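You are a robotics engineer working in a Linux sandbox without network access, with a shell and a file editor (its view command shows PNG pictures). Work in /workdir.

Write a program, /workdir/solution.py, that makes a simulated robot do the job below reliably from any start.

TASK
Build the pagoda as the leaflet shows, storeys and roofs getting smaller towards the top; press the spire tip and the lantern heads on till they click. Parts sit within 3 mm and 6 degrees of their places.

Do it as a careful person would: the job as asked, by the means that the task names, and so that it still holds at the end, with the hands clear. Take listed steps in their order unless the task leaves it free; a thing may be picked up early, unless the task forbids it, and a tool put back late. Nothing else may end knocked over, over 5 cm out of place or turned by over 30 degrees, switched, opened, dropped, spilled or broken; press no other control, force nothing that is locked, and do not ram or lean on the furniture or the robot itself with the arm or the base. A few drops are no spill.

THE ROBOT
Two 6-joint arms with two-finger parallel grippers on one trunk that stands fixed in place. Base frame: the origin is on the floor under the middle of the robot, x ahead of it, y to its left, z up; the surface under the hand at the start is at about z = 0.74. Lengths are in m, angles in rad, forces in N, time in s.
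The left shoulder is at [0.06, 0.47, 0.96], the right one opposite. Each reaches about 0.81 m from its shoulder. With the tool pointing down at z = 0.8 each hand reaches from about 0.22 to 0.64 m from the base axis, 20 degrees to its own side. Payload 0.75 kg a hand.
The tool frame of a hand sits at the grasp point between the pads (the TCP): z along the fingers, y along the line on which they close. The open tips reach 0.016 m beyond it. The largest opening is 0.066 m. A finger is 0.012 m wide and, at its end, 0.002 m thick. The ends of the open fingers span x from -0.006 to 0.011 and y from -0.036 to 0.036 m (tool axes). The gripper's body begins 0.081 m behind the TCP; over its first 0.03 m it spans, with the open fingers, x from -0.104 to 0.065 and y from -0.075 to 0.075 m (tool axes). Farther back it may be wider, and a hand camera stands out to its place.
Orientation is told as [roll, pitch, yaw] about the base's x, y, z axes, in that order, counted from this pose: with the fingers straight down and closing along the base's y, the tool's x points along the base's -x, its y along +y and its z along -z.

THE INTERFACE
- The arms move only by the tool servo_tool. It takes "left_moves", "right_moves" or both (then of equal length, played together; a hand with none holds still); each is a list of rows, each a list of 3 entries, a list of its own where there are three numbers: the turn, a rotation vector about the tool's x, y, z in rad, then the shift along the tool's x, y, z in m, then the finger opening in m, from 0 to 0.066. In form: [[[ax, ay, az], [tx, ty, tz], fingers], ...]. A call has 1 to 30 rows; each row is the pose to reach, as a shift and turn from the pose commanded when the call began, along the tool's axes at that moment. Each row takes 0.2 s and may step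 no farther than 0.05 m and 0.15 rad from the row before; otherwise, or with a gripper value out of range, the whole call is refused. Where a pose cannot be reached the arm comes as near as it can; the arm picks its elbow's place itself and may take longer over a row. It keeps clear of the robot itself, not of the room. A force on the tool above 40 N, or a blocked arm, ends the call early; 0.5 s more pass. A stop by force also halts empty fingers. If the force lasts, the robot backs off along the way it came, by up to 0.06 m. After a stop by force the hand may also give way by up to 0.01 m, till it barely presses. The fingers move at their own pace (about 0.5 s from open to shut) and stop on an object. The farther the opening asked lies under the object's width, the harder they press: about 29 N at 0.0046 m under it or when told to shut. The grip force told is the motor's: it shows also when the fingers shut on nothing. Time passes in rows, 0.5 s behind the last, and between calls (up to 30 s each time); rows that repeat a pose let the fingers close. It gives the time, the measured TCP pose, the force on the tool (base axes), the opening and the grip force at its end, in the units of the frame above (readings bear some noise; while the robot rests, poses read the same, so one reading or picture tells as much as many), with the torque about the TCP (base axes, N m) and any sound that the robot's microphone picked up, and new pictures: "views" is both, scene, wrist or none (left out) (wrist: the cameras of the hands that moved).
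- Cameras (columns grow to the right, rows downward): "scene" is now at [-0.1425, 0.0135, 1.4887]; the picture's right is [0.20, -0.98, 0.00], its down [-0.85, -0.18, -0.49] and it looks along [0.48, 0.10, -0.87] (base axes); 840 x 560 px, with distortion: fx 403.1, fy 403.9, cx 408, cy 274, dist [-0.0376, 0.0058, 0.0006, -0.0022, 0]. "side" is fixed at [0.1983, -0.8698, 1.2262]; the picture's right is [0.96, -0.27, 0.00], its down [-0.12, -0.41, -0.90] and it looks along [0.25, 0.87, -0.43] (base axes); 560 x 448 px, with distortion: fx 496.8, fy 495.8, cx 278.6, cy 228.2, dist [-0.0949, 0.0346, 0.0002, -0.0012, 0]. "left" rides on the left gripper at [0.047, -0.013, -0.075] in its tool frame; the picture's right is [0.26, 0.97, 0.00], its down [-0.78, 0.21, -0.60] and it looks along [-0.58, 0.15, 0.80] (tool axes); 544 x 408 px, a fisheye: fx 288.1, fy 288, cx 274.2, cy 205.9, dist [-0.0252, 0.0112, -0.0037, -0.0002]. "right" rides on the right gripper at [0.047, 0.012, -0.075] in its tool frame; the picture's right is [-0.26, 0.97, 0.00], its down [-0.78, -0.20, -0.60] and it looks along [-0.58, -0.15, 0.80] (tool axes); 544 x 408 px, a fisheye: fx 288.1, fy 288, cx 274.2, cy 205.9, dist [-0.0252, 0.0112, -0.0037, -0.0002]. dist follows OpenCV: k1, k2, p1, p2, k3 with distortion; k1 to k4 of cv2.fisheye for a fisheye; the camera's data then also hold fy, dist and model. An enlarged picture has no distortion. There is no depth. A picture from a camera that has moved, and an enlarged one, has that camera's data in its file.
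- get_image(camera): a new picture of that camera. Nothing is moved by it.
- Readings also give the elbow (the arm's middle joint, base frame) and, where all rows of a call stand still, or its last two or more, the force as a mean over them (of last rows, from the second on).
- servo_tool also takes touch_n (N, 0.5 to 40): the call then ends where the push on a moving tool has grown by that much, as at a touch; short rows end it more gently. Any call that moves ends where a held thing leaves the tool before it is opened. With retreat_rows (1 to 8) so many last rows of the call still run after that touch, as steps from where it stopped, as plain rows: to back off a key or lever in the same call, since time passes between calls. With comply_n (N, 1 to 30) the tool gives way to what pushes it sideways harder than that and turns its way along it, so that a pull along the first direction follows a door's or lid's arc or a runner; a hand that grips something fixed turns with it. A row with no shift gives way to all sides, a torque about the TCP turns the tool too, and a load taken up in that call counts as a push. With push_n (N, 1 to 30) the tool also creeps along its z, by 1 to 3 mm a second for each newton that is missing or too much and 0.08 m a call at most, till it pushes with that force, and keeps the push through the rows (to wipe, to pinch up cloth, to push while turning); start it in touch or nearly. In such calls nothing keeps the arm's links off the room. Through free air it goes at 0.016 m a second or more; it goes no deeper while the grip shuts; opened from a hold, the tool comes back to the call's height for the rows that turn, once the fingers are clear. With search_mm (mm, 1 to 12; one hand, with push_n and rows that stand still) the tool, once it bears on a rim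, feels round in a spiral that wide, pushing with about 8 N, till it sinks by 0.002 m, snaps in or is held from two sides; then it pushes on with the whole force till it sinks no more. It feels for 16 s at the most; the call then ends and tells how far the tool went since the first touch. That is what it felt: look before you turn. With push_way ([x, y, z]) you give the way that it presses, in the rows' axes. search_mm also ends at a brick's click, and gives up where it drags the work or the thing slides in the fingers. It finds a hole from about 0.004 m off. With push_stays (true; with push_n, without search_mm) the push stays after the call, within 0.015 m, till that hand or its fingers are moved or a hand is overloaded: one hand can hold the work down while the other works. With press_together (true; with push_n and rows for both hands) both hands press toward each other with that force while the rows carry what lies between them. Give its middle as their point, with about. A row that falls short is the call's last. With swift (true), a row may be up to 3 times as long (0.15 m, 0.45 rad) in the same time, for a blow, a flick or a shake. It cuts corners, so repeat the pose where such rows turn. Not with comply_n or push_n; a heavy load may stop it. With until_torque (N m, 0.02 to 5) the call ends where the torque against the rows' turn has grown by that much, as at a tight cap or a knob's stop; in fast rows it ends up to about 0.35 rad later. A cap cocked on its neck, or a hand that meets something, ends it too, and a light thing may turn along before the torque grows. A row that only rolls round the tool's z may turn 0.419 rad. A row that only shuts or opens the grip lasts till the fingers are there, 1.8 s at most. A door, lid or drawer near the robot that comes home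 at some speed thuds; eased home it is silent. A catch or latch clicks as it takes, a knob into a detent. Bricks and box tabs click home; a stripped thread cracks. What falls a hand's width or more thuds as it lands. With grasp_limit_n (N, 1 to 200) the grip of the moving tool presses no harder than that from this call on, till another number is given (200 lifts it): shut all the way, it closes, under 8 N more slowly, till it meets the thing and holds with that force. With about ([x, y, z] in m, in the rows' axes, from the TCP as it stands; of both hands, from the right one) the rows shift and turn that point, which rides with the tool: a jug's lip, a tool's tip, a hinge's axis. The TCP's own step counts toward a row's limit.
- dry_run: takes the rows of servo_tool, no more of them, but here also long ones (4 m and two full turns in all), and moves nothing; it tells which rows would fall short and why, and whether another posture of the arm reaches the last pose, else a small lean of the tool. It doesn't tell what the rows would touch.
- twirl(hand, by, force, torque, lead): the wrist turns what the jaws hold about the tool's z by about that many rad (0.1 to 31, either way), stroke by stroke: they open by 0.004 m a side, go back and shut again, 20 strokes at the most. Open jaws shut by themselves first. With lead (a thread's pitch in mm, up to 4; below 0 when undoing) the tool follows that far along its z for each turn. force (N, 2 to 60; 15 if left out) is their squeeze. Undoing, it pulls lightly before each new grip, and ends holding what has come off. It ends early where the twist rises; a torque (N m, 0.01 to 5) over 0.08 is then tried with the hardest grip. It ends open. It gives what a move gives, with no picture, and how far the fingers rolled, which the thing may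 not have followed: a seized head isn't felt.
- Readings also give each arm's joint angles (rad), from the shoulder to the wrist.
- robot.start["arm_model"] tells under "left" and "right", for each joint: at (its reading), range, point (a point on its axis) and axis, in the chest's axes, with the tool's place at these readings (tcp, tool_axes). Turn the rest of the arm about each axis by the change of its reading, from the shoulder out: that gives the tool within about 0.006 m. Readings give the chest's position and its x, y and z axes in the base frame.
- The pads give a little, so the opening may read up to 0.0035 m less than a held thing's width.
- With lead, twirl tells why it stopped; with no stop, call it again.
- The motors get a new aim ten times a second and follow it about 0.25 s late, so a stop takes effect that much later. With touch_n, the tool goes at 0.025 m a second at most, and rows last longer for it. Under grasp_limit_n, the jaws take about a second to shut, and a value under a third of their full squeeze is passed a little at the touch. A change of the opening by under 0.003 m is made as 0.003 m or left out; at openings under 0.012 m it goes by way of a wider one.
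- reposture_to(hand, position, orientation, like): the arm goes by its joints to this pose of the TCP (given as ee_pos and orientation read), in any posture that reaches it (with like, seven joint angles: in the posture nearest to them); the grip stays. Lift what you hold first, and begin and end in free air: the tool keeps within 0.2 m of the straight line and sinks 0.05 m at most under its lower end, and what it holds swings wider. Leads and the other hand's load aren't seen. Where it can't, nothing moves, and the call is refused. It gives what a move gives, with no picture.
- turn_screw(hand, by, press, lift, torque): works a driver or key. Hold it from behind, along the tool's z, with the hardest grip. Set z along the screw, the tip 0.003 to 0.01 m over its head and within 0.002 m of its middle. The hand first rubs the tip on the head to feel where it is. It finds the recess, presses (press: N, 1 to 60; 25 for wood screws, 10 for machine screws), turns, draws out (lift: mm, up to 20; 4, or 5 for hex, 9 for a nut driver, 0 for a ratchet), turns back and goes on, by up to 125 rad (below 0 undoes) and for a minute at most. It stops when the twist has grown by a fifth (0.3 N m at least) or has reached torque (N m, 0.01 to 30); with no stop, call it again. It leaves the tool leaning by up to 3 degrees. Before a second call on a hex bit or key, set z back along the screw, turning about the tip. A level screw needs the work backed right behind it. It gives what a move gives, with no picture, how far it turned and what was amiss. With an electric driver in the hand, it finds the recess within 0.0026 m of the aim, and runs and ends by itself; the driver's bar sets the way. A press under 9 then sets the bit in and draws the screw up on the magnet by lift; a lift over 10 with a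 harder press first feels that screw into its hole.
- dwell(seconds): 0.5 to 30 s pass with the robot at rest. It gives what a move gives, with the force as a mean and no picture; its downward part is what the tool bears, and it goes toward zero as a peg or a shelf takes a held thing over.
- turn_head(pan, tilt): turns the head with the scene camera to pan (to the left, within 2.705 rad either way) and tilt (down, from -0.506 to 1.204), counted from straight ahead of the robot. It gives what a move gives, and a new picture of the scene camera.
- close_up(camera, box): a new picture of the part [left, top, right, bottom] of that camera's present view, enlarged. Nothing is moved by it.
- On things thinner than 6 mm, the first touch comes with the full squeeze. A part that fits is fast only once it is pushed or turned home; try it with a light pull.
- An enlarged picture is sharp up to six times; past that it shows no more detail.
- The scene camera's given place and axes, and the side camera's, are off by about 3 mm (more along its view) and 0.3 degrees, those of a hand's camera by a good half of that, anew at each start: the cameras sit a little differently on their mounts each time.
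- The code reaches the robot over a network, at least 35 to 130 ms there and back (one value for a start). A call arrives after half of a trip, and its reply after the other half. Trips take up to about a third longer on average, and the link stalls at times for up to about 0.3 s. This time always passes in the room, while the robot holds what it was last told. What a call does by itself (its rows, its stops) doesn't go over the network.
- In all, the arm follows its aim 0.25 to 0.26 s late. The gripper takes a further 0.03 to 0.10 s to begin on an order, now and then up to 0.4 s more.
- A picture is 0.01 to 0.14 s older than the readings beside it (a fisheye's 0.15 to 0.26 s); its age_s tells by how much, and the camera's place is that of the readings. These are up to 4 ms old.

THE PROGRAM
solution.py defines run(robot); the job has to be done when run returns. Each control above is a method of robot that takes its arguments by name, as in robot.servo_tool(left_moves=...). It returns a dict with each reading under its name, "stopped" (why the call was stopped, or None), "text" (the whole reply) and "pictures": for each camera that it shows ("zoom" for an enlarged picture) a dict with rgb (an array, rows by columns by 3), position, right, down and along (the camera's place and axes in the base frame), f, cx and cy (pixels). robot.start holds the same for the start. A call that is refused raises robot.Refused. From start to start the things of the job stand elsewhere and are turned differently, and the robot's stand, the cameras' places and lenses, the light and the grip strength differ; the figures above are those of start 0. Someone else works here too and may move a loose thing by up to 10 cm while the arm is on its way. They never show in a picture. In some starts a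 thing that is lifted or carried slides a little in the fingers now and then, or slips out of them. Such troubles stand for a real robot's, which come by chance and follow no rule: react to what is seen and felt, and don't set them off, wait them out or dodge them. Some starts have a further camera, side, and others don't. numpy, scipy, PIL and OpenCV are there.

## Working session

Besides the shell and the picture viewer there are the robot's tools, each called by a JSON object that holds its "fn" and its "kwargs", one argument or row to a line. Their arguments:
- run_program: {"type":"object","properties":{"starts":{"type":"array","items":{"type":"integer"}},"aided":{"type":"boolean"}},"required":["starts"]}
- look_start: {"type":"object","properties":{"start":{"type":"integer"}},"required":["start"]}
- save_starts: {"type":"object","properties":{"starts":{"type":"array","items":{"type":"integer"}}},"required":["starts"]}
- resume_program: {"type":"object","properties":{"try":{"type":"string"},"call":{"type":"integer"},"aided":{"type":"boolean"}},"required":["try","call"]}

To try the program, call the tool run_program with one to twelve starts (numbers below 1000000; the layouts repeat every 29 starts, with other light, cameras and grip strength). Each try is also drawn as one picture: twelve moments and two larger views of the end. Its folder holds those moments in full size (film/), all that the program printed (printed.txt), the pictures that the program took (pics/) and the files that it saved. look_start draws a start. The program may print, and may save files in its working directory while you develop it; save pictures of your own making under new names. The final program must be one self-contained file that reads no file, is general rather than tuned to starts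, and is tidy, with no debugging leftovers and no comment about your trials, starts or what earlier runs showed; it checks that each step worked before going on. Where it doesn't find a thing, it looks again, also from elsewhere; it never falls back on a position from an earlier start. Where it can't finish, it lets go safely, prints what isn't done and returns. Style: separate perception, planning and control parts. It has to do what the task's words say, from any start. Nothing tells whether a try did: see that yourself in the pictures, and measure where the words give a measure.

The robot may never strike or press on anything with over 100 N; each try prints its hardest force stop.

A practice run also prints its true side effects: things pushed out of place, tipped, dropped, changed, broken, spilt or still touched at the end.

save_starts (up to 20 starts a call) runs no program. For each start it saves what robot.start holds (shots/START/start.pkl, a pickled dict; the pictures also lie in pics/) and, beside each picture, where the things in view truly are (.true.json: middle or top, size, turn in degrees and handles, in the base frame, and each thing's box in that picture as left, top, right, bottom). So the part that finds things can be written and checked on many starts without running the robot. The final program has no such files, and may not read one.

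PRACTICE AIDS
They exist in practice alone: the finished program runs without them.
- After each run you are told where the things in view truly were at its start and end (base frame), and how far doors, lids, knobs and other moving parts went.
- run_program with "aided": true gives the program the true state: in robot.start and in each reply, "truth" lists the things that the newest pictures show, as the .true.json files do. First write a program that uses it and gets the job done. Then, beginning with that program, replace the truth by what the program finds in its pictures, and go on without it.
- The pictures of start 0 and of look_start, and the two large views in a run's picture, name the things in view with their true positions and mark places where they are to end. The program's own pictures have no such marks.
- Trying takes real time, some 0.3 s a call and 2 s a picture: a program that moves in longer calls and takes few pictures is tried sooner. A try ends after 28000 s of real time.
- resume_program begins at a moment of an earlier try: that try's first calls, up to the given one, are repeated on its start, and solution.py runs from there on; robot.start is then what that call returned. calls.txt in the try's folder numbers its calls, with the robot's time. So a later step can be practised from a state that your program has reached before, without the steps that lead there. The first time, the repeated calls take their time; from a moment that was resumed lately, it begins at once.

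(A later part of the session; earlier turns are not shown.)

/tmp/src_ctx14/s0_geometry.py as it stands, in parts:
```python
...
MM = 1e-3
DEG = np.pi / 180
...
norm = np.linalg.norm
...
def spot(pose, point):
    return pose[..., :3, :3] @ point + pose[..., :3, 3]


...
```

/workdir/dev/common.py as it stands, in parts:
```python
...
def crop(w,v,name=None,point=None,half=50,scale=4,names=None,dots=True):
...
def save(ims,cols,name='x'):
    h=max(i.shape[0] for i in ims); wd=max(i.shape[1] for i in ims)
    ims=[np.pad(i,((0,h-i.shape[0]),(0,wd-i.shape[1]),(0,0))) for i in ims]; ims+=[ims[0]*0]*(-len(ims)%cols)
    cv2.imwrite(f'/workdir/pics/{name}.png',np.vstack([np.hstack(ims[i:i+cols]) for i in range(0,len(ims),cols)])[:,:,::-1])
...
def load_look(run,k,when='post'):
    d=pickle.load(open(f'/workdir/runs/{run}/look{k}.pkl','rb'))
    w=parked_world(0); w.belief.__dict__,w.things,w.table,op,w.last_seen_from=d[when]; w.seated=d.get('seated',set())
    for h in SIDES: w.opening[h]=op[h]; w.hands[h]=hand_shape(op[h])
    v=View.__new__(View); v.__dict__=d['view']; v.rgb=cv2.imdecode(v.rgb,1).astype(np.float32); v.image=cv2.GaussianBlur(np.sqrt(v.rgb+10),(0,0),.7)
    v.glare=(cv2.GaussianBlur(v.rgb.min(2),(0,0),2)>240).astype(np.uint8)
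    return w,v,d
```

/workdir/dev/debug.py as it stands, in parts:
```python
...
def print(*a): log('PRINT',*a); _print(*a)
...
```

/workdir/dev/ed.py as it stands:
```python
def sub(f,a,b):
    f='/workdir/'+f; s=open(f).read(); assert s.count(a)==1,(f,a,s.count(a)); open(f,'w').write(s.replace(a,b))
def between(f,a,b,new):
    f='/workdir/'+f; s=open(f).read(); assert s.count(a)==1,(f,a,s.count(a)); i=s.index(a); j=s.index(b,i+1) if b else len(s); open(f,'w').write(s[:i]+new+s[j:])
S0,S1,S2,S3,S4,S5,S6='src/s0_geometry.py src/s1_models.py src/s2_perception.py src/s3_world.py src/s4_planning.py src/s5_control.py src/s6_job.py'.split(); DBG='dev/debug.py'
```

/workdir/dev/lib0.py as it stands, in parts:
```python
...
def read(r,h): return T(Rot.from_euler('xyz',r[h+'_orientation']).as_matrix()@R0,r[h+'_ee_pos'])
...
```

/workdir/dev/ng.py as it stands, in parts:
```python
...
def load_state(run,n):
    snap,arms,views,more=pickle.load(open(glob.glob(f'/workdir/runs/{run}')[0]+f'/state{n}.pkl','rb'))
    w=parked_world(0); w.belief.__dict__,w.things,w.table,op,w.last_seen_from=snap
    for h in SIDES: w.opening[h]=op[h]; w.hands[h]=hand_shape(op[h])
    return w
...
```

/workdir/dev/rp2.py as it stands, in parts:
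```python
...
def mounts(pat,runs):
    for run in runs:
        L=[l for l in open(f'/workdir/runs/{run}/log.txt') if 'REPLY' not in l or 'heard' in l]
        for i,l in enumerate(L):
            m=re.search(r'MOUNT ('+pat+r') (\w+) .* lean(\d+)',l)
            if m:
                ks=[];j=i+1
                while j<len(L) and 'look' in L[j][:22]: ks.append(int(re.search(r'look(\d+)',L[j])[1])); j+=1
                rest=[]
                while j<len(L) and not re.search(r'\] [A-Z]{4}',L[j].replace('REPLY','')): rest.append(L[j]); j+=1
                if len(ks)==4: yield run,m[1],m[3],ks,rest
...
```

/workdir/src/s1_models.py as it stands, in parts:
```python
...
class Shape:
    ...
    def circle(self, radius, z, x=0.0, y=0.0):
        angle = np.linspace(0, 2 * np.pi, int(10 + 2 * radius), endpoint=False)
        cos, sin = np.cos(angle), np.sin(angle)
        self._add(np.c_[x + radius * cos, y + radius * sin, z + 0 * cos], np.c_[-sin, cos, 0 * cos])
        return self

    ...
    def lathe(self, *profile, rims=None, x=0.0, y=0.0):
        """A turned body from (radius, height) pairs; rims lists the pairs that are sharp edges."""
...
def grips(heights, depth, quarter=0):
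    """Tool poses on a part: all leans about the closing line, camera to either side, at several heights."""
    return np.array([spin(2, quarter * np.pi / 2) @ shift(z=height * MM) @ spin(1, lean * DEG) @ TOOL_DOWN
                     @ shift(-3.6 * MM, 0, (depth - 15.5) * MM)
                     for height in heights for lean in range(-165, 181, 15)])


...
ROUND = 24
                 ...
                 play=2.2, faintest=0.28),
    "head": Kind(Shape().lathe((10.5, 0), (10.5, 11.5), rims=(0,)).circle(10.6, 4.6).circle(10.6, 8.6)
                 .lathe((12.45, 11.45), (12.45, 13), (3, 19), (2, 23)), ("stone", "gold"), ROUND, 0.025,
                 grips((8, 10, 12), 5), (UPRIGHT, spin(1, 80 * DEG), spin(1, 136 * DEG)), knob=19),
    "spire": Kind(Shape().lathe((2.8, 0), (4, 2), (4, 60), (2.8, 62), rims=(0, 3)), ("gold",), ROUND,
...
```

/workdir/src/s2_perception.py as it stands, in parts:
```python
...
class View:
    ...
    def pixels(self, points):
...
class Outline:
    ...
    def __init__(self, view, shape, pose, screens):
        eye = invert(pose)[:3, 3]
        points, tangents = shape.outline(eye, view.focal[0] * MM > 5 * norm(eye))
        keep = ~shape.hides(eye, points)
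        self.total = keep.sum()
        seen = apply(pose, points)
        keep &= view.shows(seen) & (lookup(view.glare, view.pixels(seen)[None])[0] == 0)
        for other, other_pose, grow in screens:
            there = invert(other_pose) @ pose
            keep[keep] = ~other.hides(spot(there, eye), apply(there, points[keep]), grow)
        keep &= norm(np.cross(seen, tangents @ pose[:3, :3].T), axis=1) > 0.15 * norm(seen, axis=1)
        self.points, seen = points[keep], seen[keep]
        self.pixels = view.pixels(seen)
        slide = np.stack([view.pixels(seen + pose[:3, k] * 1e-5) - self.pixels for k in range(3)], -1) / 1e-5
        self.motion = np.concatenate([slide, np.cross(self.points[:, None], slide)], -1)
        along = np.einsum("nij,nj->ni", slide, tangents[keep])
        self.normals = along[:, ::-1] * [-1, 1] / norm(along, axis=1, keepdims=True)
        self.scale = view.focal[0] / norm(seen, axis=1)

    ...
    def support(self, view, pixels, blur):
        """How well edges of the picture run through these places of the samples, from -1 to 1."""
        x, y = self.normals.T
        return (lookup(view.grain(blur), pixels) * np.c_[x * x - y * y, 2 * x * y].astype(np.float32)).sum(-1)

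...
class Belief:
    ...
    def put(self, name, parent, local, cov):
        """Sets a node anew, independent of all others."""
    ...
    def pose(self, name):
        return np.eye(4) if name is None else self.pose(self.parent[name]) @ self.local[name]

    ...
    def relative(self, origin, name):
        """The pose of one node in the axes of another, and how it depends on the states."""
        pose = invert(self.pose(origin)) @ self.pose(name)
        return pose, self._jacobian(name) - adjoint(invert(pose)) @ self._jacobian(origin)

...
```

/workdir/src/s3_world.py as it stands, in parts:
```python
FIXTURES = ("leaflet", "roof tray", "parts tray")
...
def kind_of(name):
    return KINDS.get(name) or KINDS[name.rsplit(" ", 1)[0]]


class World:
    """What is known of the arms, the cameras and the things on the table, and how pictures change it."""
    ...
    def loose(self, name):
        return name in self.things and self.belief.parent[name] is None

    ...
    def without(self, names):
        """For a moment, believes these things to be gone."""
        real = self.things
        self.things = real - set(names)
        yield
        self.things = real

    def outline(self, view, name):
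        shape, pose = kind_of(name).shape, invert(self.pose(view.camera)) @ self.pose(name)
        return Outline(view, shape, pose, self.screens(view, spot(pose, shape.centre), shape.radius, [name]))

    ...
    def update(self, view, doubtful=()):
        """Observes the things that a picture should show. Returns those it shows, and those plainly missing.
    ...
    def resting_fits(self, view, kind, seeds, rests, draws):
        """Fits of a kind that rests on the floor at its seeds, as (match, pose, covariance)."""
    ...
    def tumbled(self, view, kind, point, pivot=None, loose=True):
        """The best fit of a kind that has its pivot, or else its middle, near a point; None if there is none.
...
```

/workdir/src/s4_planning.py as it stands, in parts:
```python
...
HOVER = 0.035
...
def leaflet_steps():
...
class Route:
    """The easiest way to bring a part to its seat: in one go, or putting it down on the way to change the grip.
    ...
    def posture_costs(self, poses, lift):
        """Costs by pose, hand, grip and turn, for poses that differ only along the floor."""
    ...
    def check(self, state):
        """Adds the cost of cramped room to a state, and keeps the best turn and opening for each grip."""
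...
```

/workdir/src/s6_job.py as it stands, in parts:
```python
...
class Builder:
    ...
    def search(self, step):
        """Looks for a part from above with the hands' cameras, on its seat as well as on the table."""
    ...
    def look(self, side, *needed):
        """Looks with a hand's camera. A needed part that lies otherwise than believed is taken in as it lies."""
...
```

```bash
cd /workdir && cat > /tmp/a.py <<'E'
__name__='x'
exec(open('/workdir/dev/ng.py').read())
steps=leaflet_steps()
for run,n,name in (('038_start150',790,'storey 2'),('038_start164',1284,'spire'),('038_start172',1125,'spire')):
    w=load_state(run,n); w.things.add(name); step=[s for s in steps if s.part==name][0]
    P=w.pose(name); print(run,P[:3,3],P[:3,2],'leaflet',w.pose('leaflet')[:3,3])
    for rm in ([],[s.part for s in steps if w.loose(s.part) and s.part!=name]):
        with w.without(rm):
            out=[]
            for sk in (0,10,-10,20,-20,30,-30,45,-45,60,-60,75,-75):
                old=Route.add_stations; Route.add_stations=lambda s:0
                r=Route(w,step,skew=sk*DEG,wary=True); pc=r.posture_costs(r.poses[1][None],HOVER).min()
                if 1 not in r.holds: r.check(1)
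                Route.add_stations=old
                out.append(f'{sk}:{pc:.0f}/{r.costs[1].min():.0f}')
            print('  ',len(rm),*out)
E
python /tmp/a.py 2>&1 | grep -v Warn; python - <<'E'
exec(open('/workdir/dev/common.py').read())
import re
L=open('/workdir/runs/038_start145/log.txt').read()
ks=[(int(n),int(k),c) for n,k,c in re.findall(r'\[ *(\d+) +\d+\] +look(\d+) (\w+)',L) if 790<=int(n)<=806]; print(ks)
ims=[]
for n,k,c in ks[:1]+ks[-2:]:
    w,v,d=load_look('038_start145',k); ims.append(crop(w,v,point=[.599,.184,.768],half=90 if c=='scene' else 135,scale=3 if c=='scene' else 2,dots=False))
save(ims,3)
E
```

```text
038_start150 [ 0.691 -0.088  0.74 ] [-0.  0.  1.] leaflet [0.753 0.157 0.742]
   0 0:inf/inf 10:inf/inf -10:inf/inf 20:inf/inf -20:inf/inf 30:inf/inf -30:inf/inf 45:inf/inf -45:inf/inf 60:inf/inf -60:inf/inf 75:inf/inf -75:inf/inf
   12 0:inf/inf 10:inf/inf -10:inf/inf 20:inf/inf -20:inf/inf 30:inf/inf -30:inf/inf 45:inf/inf -45:inf/inf 60:inf/inf -60:inf/inf 75:inf/inf -75:inf/inf
038_start164 [0.626 0.06  0.744] [ 0.64  -0.768 -0.   ] leaflet [0.738 0.134 0.742]
   0 0:inf/inf 10:inf/inf -10:inf/inf 20:inf/inf -20:inf/inf 30:inf/inf -30:inf/inf 45:inf/inf -45:inf/inf 60:inf/inf -60:inf/inf 75:inf/inf -75:inf/inf
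   4 0:inf/inf 10:inf/inf -10:inf/inf 20:inf/inf -20:inf/inf 30:inf/inf -30:inf/inf 45:inf/inf -45:inf/inf 60:inf/inf -60:inf/inf 75:inf/inf -75:inf/inf
038_start172 [ 0.659 -0.231  0.744] [-0.882  0.472  0.006] leaflet [0.746 0.089 0.742]
   0 0:2/inf 10:1/inf -10:3/inf 20:1/inf -20:4/inf 30:1/inf -30:4/inf 45:1/inf -45:4/inf 60:1/inf -60:4/inf 75:1/inf -75:2/inf
   5 0:2/inf 10:1/inf -10:3/inf 20:1/inf -20:4/inf 30:1/inf -30:4/inf 45:1/inf -45:4/inf 60:1/inf -60:4/inf 75:1/inf -75:2/inf
[(792, 124, 'scene'), (795, 125, 'left'), (797, 126, 'left'), (799, 127, 'left'), (801, 128, 'left'), (804, 129, 'left'), (806, 130, 'left')]
```

View /workdir/pics/x.png

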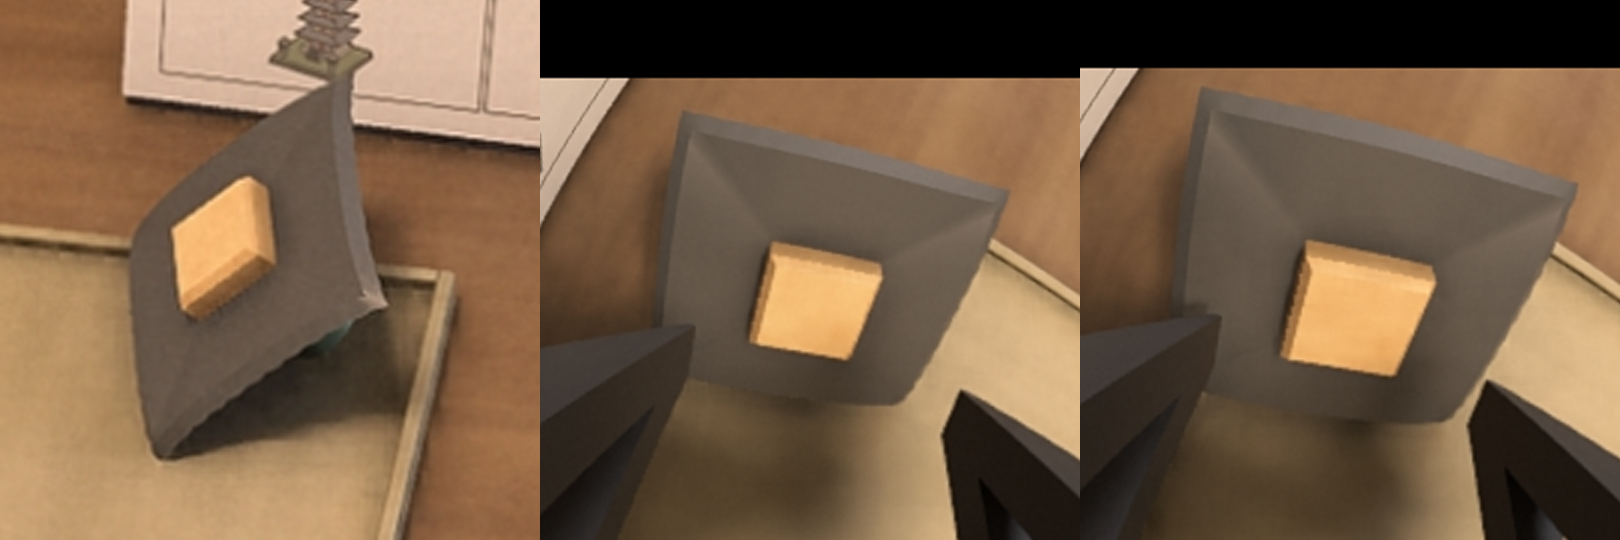

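```bash
cd /workdir && for p in "155 stairs" "155 post 1" "155 post 2" "155 storey 4" "172 head 1" "150 head 1"; do set -- $p; echo == $p; n=$1; shift; awk -v P="INJECT drop $*" 'index($0,P){f=1} f' runs/038_start$n/log.txt | grep "INJECT\|PICK\|PUT_DOWN\|ENTER\|Trouble" | grep -v injected | head -11 | cut -c1-90; done; cat > dev/at.py <<'E'
# at.py cols run:call:x,y,z[:half] ...  first look at or after that call
exec(open('/workdir/dev/common.py').read())
import re
ims=[]
for a in sys.argv[2:]:
    run,n,p,*h=a.split(':'); L=open(f'/workdir/runs/{run}/log.txt').read()
    k,c=next((int(k),c) for m,k,c in re.findall(r'\[ *(\d+) +\d+\] +look(\d+) (\w+)',L) if int(m)>=int(n))
    w,v,d=load_look(run,k); half=int(h[0]) if h else 100
    im=cv2.resize(crop(w,v,point=np.array(eval(p))*MM,half=half,scale=max(1,round(200/half)),dots=len(h)>1),(400,400)); cv2.putText(im,f'{run[-3:]} {n} look{k}',(5,20),0,.6,(255,255,0),2); ims.append(im)
save(ims,int(sys.argv[1]))
E
```

```text
== 155 stairs
[  29   197] INJECT drop stairs [274 2 806]
[  40   264]   ENTER stairs scene [242 0 759] tilt 87 0.89
[  43   380]   ENTER stairs right [246 -9 768] tilt 169 0.71
[  45   525]   ENTER stairs right [244 0 758] tilt 94 0.74
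[  45   537]   ENTER stairs right [243 5 764] tilt 87 0.96
[  47   660]   ENTER stairs right [246 -11 767] tilt 172 0.74
[  49   794]   ENTER stairs right [354 155 790] tilt 119 0.68
[  54   961]   ENTER stairs left [402 183 795] tilt 58 0.64
[  56  1139]   ENTER stairs left [410 140 784] tilt 94 0.79
[  56  1174] PICK stairs left [413. 153. 792.] lean34 o43 q[-0.51  0.59  1.79 -0.89  0.74 
[  59  1203]   ENTER stairs left [415 146 790] tilt 111 0.80
== 155 post 1
[ 115  1706] INJECT drop post 1 [259 71 827]
[ 126  1856]   ENTER post 1 scene [249 6 752] tilt 90 0.40
[ 126  1962] PICK post 1 right [249.  14. 765.] lean0 o18 q[ 1.2   0.83  1.28  0.    1.03 
[ 130  1998] PRINT Trouble: the post 1 isn't as it was.
[ 144  2184]   ENTER post 1 right [273 -68 765] tilt 0 0.61
[ 146  2200] PICK post 1 left [277. -62. 781.] lean15 o36 q[-1.11  0.9   1.1  -0.26  1.02 
[ 161  2231] PRINT Trouble: the fingers didn't close on the post 1.
[ 172  2254]   ENTER storey 2 scene [425 -59 758] tilt 0 0.90
[ 175  2390]   ENTER post 1 right [273 -68 765] tilt 0 0.62
[ 177  2406] PICK post 1 left [277. -62. 781.] lean15 o36 q[-1.11  0.9   1.11 -0.26  1.   
[ 195  2436] PRINT Trouble: the fingers didn't close on the post 1.
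== 155 post 2
[ 399  4095] INJECT drop post 2 [380 41 826]
[ 414  4244]   ENTER post 2 left [407 132 778] tilt 95 0.66
[ 414  4247] PICK post 2 left [395. 132. 788.] lean52 o29 q[-1.08  0.63  1.98  1.59  0.76 
[ 417  4270] PRINT Trouble: the post 2 isn't as it was.
[ 430  4411]   ENTER post 2 left [407 132 778] tilt 95 0.66
[ 430  4414] PICK post 2 left [395. 132. 788.] lean52 o29 q[-1.08  0.62  1.97  1.57  0.76 
[ 433  4439] PRINT Trouble: the post 2 isn't as it was.
[ 446  4584]   ENTER post 2 left [407 132 778] tilt 95 0.65
[ 446  4587] PICK post 2 left [396. 135. 789.] lean50 o23 q[-1.01  0.56  2.09  1.92  0.6  
[ 449  4613] PRINT Trouble: the post 2 isn't as it was.
[ 463  4764]   ENTER post 2 left [407 132 778] tilt 95 0.66
== 155 storey 4
[ 873  6605] INJECT drop storey 4 [395 174 916]
[ 928  7099] PRINT Trouble: the storey 4 can't be found.
[ 938  7207]   ENTER stairs scene [244 10 758] tilt 89 0.92
[ 938  7221]   ENTER post 1 scene [397 15 752] tilt 90 0.48
[ 938  7222]   ENTER post 1 scene [391 18 759] tilt 126 0.61
[ 938  7222]   ENTER post 2 scene [398 14 752] tilt 90 0.61
[ 982  7662] PRINT Trouble: the storey 4 can't be found.
[1036  8141] PRINT Trouble: the storey 4 can't be found.
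== 172 head 1
[ 191   481] INJECT drop head 1 [357 133 802]
[ 202   566]   ENTER head 1 scene [305 97 750] tilt 136 0.60
[ 202   601] PICK head 1 left [308.  97. 763.] lean16 o49 q[-1.1   0.61  1.77  0.41  0.72 
[ 217   667] PUT_DOWN head 1 left [323. 221. 763.] lean40 o49 q[-1.07  0.67  1.83  0.65  1
[ 220   695] PRINT Trouble: the head 1 isn't as it was.
[ 234   722] PRINT Trouble: the head 1 isn't as it was.
[ 244   820]   ENTER head 1 scene [329 229 756] tilt 136 0.59
[ 244   844] PICK head 1 left [335. 230. 765.] lean31 o49 q[-0.53  0.67  1.73 -0.38  1.19 
[ 247   871] PRINT Trouble: the head 1 isn't as it was.
[ 290  2115] PRINT Trouble: the head 1 can't be found.
[ 301  2176]   ENTER head 1 scene [328 230 756] tilt 136 0.55
== 150 head 1
[ 331  1046] INJECT drop head 1 [371 464 814]
[ 345  1366]   ENTER head 1 left [404 452 756] tilt 136 0.61
[ 345  1414] PICK head 1 left [410. 450. 764.] lean16 o31 q[-0.1   0.55  1.88  0.09  0.98 
[ 347  1438]   ENTER head 1 left [403 447 758] tilt 79 0.59
[ 347  1438] PRINT Trouble: the head 1 isn't as it was.
[ 357  1504] PICK head 1 left [400. 453. 766.] lean30 o31 q[ 0.25  0.44  2.23 -0.95  0.66 
[ 370  1582] PUT_DOWN head 1 left [333. 141. 759.] lean33 o49 q[-0.65  0.75  1.61 -0.58  1
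[ 380  1624] PRINT Trouble: the head 1 isn't as it was.
[ 390  1690]   ENTER head 1 scene [324 136 752] tilt 80 0.66
[ 390  1697] PICK head 1 left [320. 135. 763.] lean35 o49 q[-1.18  0.61  1.91  0.94  0.78 
[ 402  1805] PUT_DOWN head 1 left [330.  62. 763.] lean35 o49 q[-1.22  0.76  1.58  0.8   0
```

```bash
cd /workdir && python dev/at.py 4 038_start155:40:250,10,755:66 038_start155:126:290,40,750:200 038_start155:409:350,40,750:200 038_start155:884:397,171,880:130:d 038_start172:202:305,97,750:40 038_start172:218:325,225,755:100:d 038_start172:244:329,229,756:40  038_start172:246:329,229,756:70:d
```

```text
(no output)
```

View /workdir/pics/x.png

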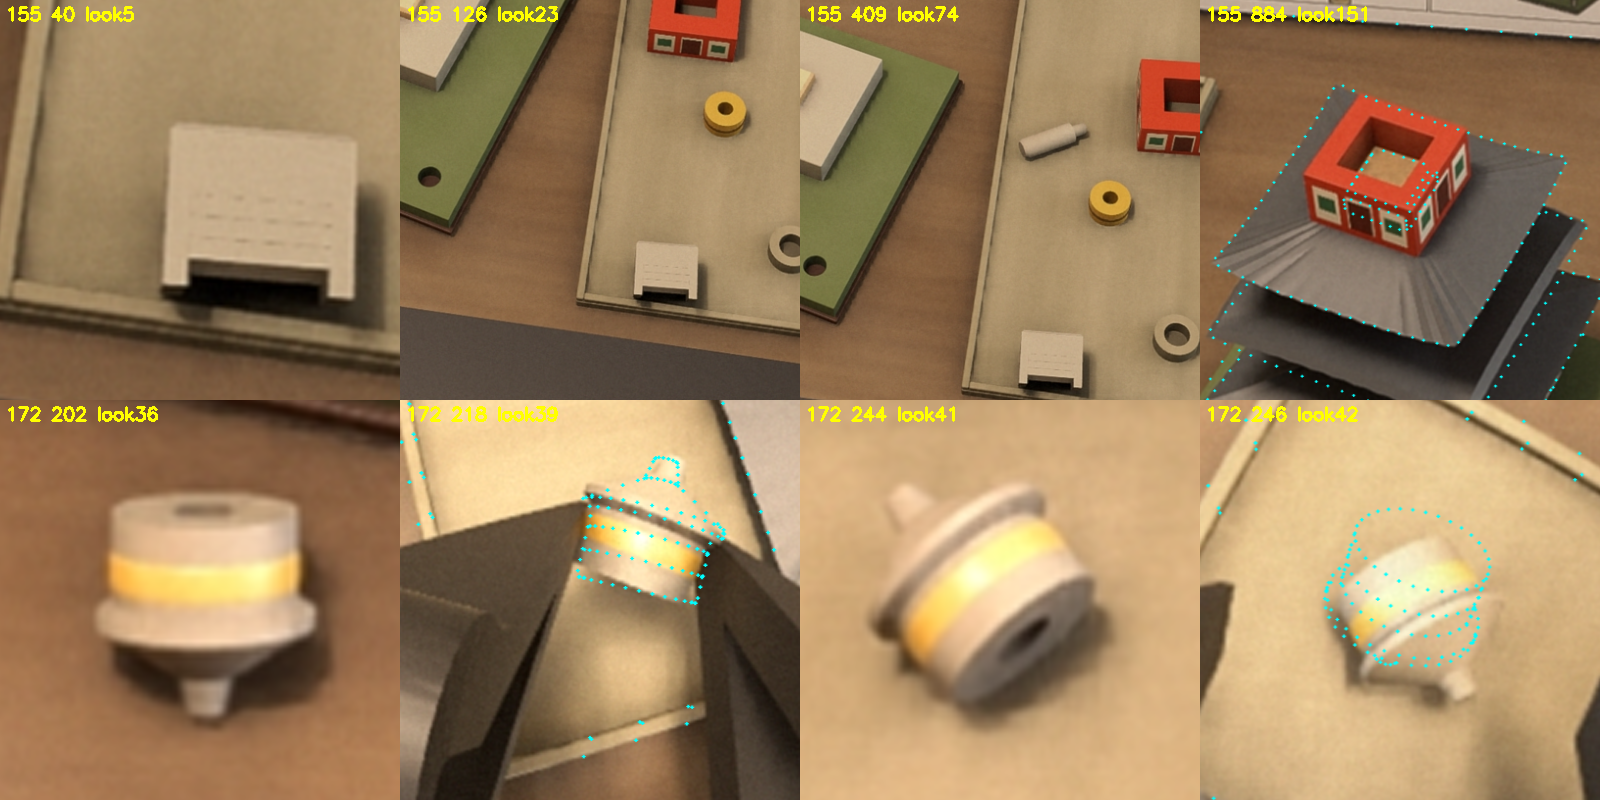

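```bash
cd /workdir && cat > dev/hd.py <<'E'
exec(open('/workdir/dev/common.py').read())
kind=kind_of('head 1'); ims=[]
cases=[('038_start172',36,[305,97,750],40),('038_start172',41,[329,229,756],40),('038_start172',42,[329,229,756],50)]
import re
for run,n,p in (('038_start150',342,[404,452,756]),('038_start150',347,[404,452,756]),('038_start150',390,[324,136,752])):
    L=open(f'/workdir/runs/{run}/log.txt').read()
    k,c=next((int(k),c) for m,k,c in re.findall(r'\[ *(\d+) +\d+\] +look(\d+) (\w+)',L) if int(m)>=n); cases.append((run,k,p,40 if c=='scene' else 50))
for run,k,p,half in cases:
    w,v,d=load_look(run,k); w.things.discard('head 1'); p=np.array(p)*MM; res=[]
    for rest in kind.rests:
        f=w.resting_fits(v,kind,[p[:2]],[rest],3000); res.append(max([e[0] for e in f],key=lambda m:m.merit))
    res.append(w.tumbled(v,kind,p))
    print(run,k,v.camera,[(round(float(m.merit),2),int(np.degrees(np.arccos((w.pose(v.camera)@m.pose)[2,2])))) for m in res])
    m=max(res,key=lambda m:m.merit); w.belief.put('head 1',None,w.pose(v.camera)@m.pose,np.eye(6)*1e-6); w.things.add('head 1')
    sc=round(250/half); im=crop(w,v,'head 1',half=half,scale=sc,dots=False)
    o=w.outline(v,'head 1'); s=o.support(v,o.pixels[None],1)[0]; c=(v.pixels(spot(m.pose,kind.shape.centre))-half).astype(int)
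    for q,x in zip((o.pixels-c)*sc+(sc-1)/2,s): cv2.circle(im,tuple(int(t*16) for t in q),26,(0,255,255) if x>.5 else (255,0,0),-1,cv2.LINE_AA,4)
    ims.append(im)
save(ims,3)
E
python dev/hd.py
```

```text
038_start172 36 scene [(0.4, 0), (0.38, 79), (0.6, 135), (0.58, 132)]
038_start172 41 scene [(0.47, 0), (0.53, 80), (0.6, 135), (0.63, 148)]
038_start172 42 left [(0.24, 0), (0.43, 79), (0.35, 136), (0.43, 173)]
038_start150 60 left [(0.32, 0), (0.4, 79), (0.51, 135), (0.54, 126)]
038_start150 62 left [(0.32, 0), (0.56, 79), (0.33, 136), (0.59, 78)]
038_start150 69 scene [(0.47, 0), (0.66, 79), (0.61, 136), (0.7, 76)]
```

View /workdir/pics/x.png

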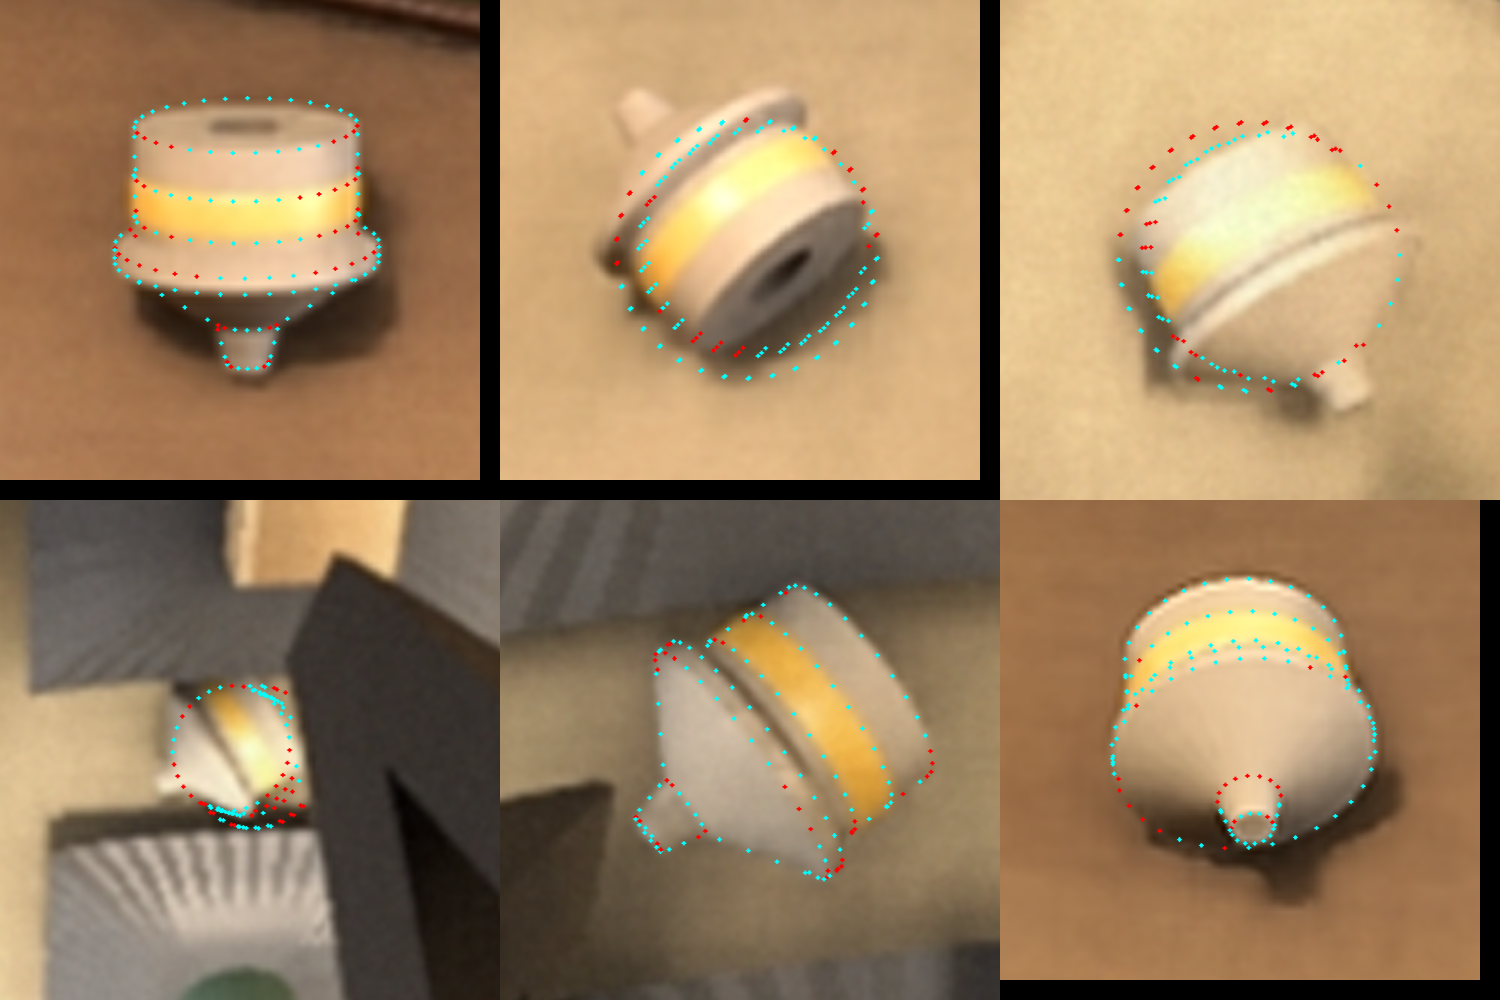

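```bash
cd /workdir && cat > /tmp/e.py <<'E'
exec(open('/workdir/dev/ed.py').read())
sub(S1,'''.circle(10.6, 4.6).circle(10.6, 8.6)
                 .lathe((12.45, 11.45), (12.45, 13), (3, 19), (2, 23)), ("stone", "gold"), ROUND, 0.025,
                 grips((8, 10, 12), 5),''','''.circle(10.6, 4.6).circle(10.6, 8.6)
                 .circle(3.5, 0).circle(3.6, 0).lathe((12.45, 11.45), (12.45, 13), (3, 19), (2, 23)), ("stone", "gold"),
                 ROUND, 0.025, grips((8, 10, 12), 5),''')
E
python /tmp/e.py; sed -i 's/m=max(res,key=lambda m:m.merit);/m=res[2 if k==36 else 1];/' dev/hd.py; python dev/hd.py
```

```text
038_start172 36 scene [(0.4, 0), (0.38, 79), (0.64, 136), (0.59, 132)]
038_start172 41 scene [(0.47, 0), (0.59, 79), (0.47, 135), (0.59, 11)]
038_start172 42 left [(0.24, 0), (0.43, 79), (0.32, 136), (0.36, 35)]
038_start150 60 left [(0.32, 0), (0.4, 79), (0.4, 135), (0.49, 48)]
038_start150 62 left [(0.32, 0), (0.56, 79), (0.34, 136), (0.59, 78)]
038_start150 69 scene [(0.47, 0), (0.66, 79), (0.48, 136), (0.7, 76)]
```

View /workdir/pics/x.png

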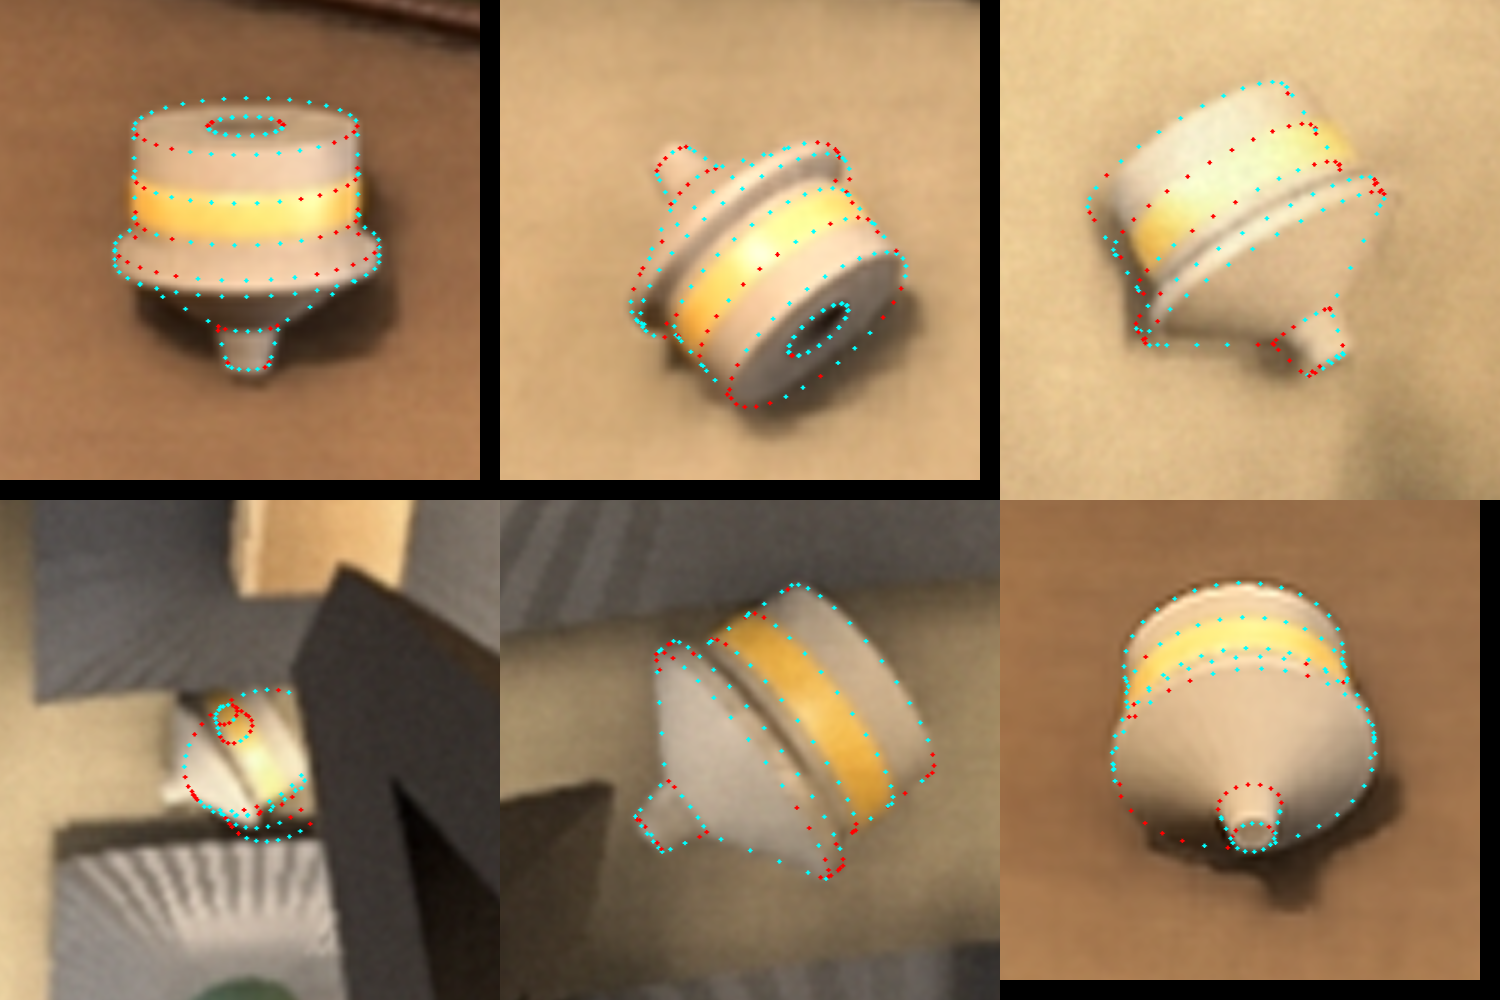

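```bash
cd /workdir && cat > /tmp/e.py <<'E'
exec(open('/workdir/dev/ed.py').read())
sub(S2,'''        keep &= norm(np.cross(seen, tangents @ pose[:3, :3].T), axis=1) > 0.15 * norm(seen, axis=1)
        self.points, seen = points[keep], seen[keep]
''','''        length = norm(np.cross(seen, tangents @ pose[:3, :3].T), axis=1) / norm(seen, axis=1)
        keep &= length > 0.15
        self.points, seen, self.weights = points[keep], seen[keep], np.minimum(length[keep], 0.7) ** 2
''')
sub(S2,'''        """How well edges of the picture run through these places of the samples, from -1 to 1."""
        x, y = self.normals.T
''','''        """How well edges of the picture run through these places of the samples; foreshortened ones count less."""
        x, y = self.normals.T * np.sqrt(self.weights / self.weights.mean())
''')
E
python /tmp/e.py; python dev/hd.py
```

```text
038_start172 36 scene [(0.41, 0), (0.38, 79), (0.7, 135), (0.69, 132)]
038_start172 41 scene [(0.48, 0), (0.61, 79), (0.41, 135), (0.58, 11)]
038_start172 42 left [(0.19, 0), (0.54, 79), (0.32, 136), (0.53, 77)]
038_start150 60 left [(0.31, 0), (0.4, 79), (0.39, 135), (0.45, 49)]
038_start150 62 left [(0.32, 0), (0.66, 79), (0.34, 136), (0.69, 78)]
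038_start150 69 scene [(0.48, 0), (0.66, 79), (0.47, 136), (0.7, 76)]
```

```bash
cd /workdir && cat > dev/rg.py <<'E'
# rg.py seed n glob : replay looks, compare with the recorded outcome
exec(open('/workdir/dev/common.py').read())
import re,random
random.seed(int(sys.argv[1])); fs=sorted(glob.glob(f'/workdir/runs/{sys.argv[3]}/look*.pkl')); random.shuffle(fs)
M={}; oo=World.observe
def obs(s,v,n,*a,**k): M[n]=oo(s,v,n,*a,**k); return M[n]
World.observe=obs; gain={}; N=0
for f in fs[:int(sys.argv[2])]:
    run,k=f.split('/')[-2],int(f.split('look')[-1][:-4])
    w,v,d=load_look(run,k,'pre'); w2=load_look(run,k)[0]; M.clear()
    line=re.search(rf'look{k} .*',open(f'/workdir/runs/{run}/log.txt').read())[0].split(':',1)[1]
    old={n.strip():float(s) for n,s in re.findall(r'([a-z][a-z ]+\d?) (\d\.\d\d)/',line)}
    seen,miss=w.update(v,*d['args'][0],**d['args'][1]); N+=1
    for n in seen&set(old):
        if M.get(n): gain.setdefault(n.split()[0],[]).append(M[n].support-old[n])
    dd={n:round(e*1e3,1) for n in seen if n not in FIXTURES and (e:=norm(spot(w.belief.relative(v.camera,n)[0]-w2.belief.relative(v.camera,n)[0],kind_of(n).shape.centre)))>.0007 and norm(w.belief.relative(v.camera,n)[0][:3,3])<.2}
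    if dd or seen!=set(old): print(run,k,v.camera,round(v.focal[0]),dd,'+',{n:M.get(n) and round(float(M[n].support),2) for n in seen-set(old)},'-',{n:old[n] for n in set(old)-seen})
print(N,{n:round(float(np.mean(g)),3) for n,g in gain.items()})
E
export OMP_NUM_THREADS=1 OPENBLAS_NUM_THREADS=1; (timeout 550 python dev/rg.py 1 150 '036*' & timeout 550 python dev/rg.py 2 150 '038_start16[04]'; wait) | cut -c1-200
```

```text
038_start164 16 left 288 {} + {'head 2': 0.43} - {}
038_start160 76 left 288 {} + {'storey 3': 0.49} - {}
038_start164 81 right 288 {} + {'head 2': 0.45} - {}
038_start160 145 left 288 {} + {'ring 2': 0.42} - {}
038_start164 211 right 288 {} + {} - {'roof 2': 0.42}
038_start164 93 left 288 {} + {} - {'post 2': 0.35}
038_start160 16 left 288 {} + {} - {'tip': 0.37, 'storey 1': 0.44}
038_start160 60 right 288 {} + {'roof 4': 0.67} - {}
038_start164 44 scene 1521 {} + {'head 1': 0.61} - {}
150 {'base': 0.005, 'roof': 0.004, 'post': 0.014, 'stairs': 0.011, 'head': 0.017, 'storey': 0.006, 'parts': 0.007, 'ring': 0.009, 'spire': 0.011, 'tip': 0.002, 'leaflet': 0.0}
036_start100 60 right 288 {} + {'roof 5': 0.43} - {}
036_start106 73 left 288 {} + {'stairs': 0.47} - {}
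036_start101 58 left 288 {} + {'ring 2': 0.46} - {}
036_start108 84 right 288 {} + {} - {'roof 4': 0.42}
036_start108 122 left 288 {} + {'tip': 0.4, 'head 1': 0.43} - {}
036_start113 92 left 288 {'roof 3': np.float64(2.6)} + {} - {}
036_start108 46 left 1462 {} + {} - {'post 2': 0.46}
036_start100 149 right 1497 {} + {'head 1': 0.41} - {}
150 {'head': 0.01, 'storey': 0.004, 'base': 0.008, 'post': 0.0, 'parts': 0.009, 'ring': 0.004, 'roof': 0.003, 'leaflet': 0.0, 'spire': 0.009, 'stairs': 0.015, 'tip': 0.017}
```

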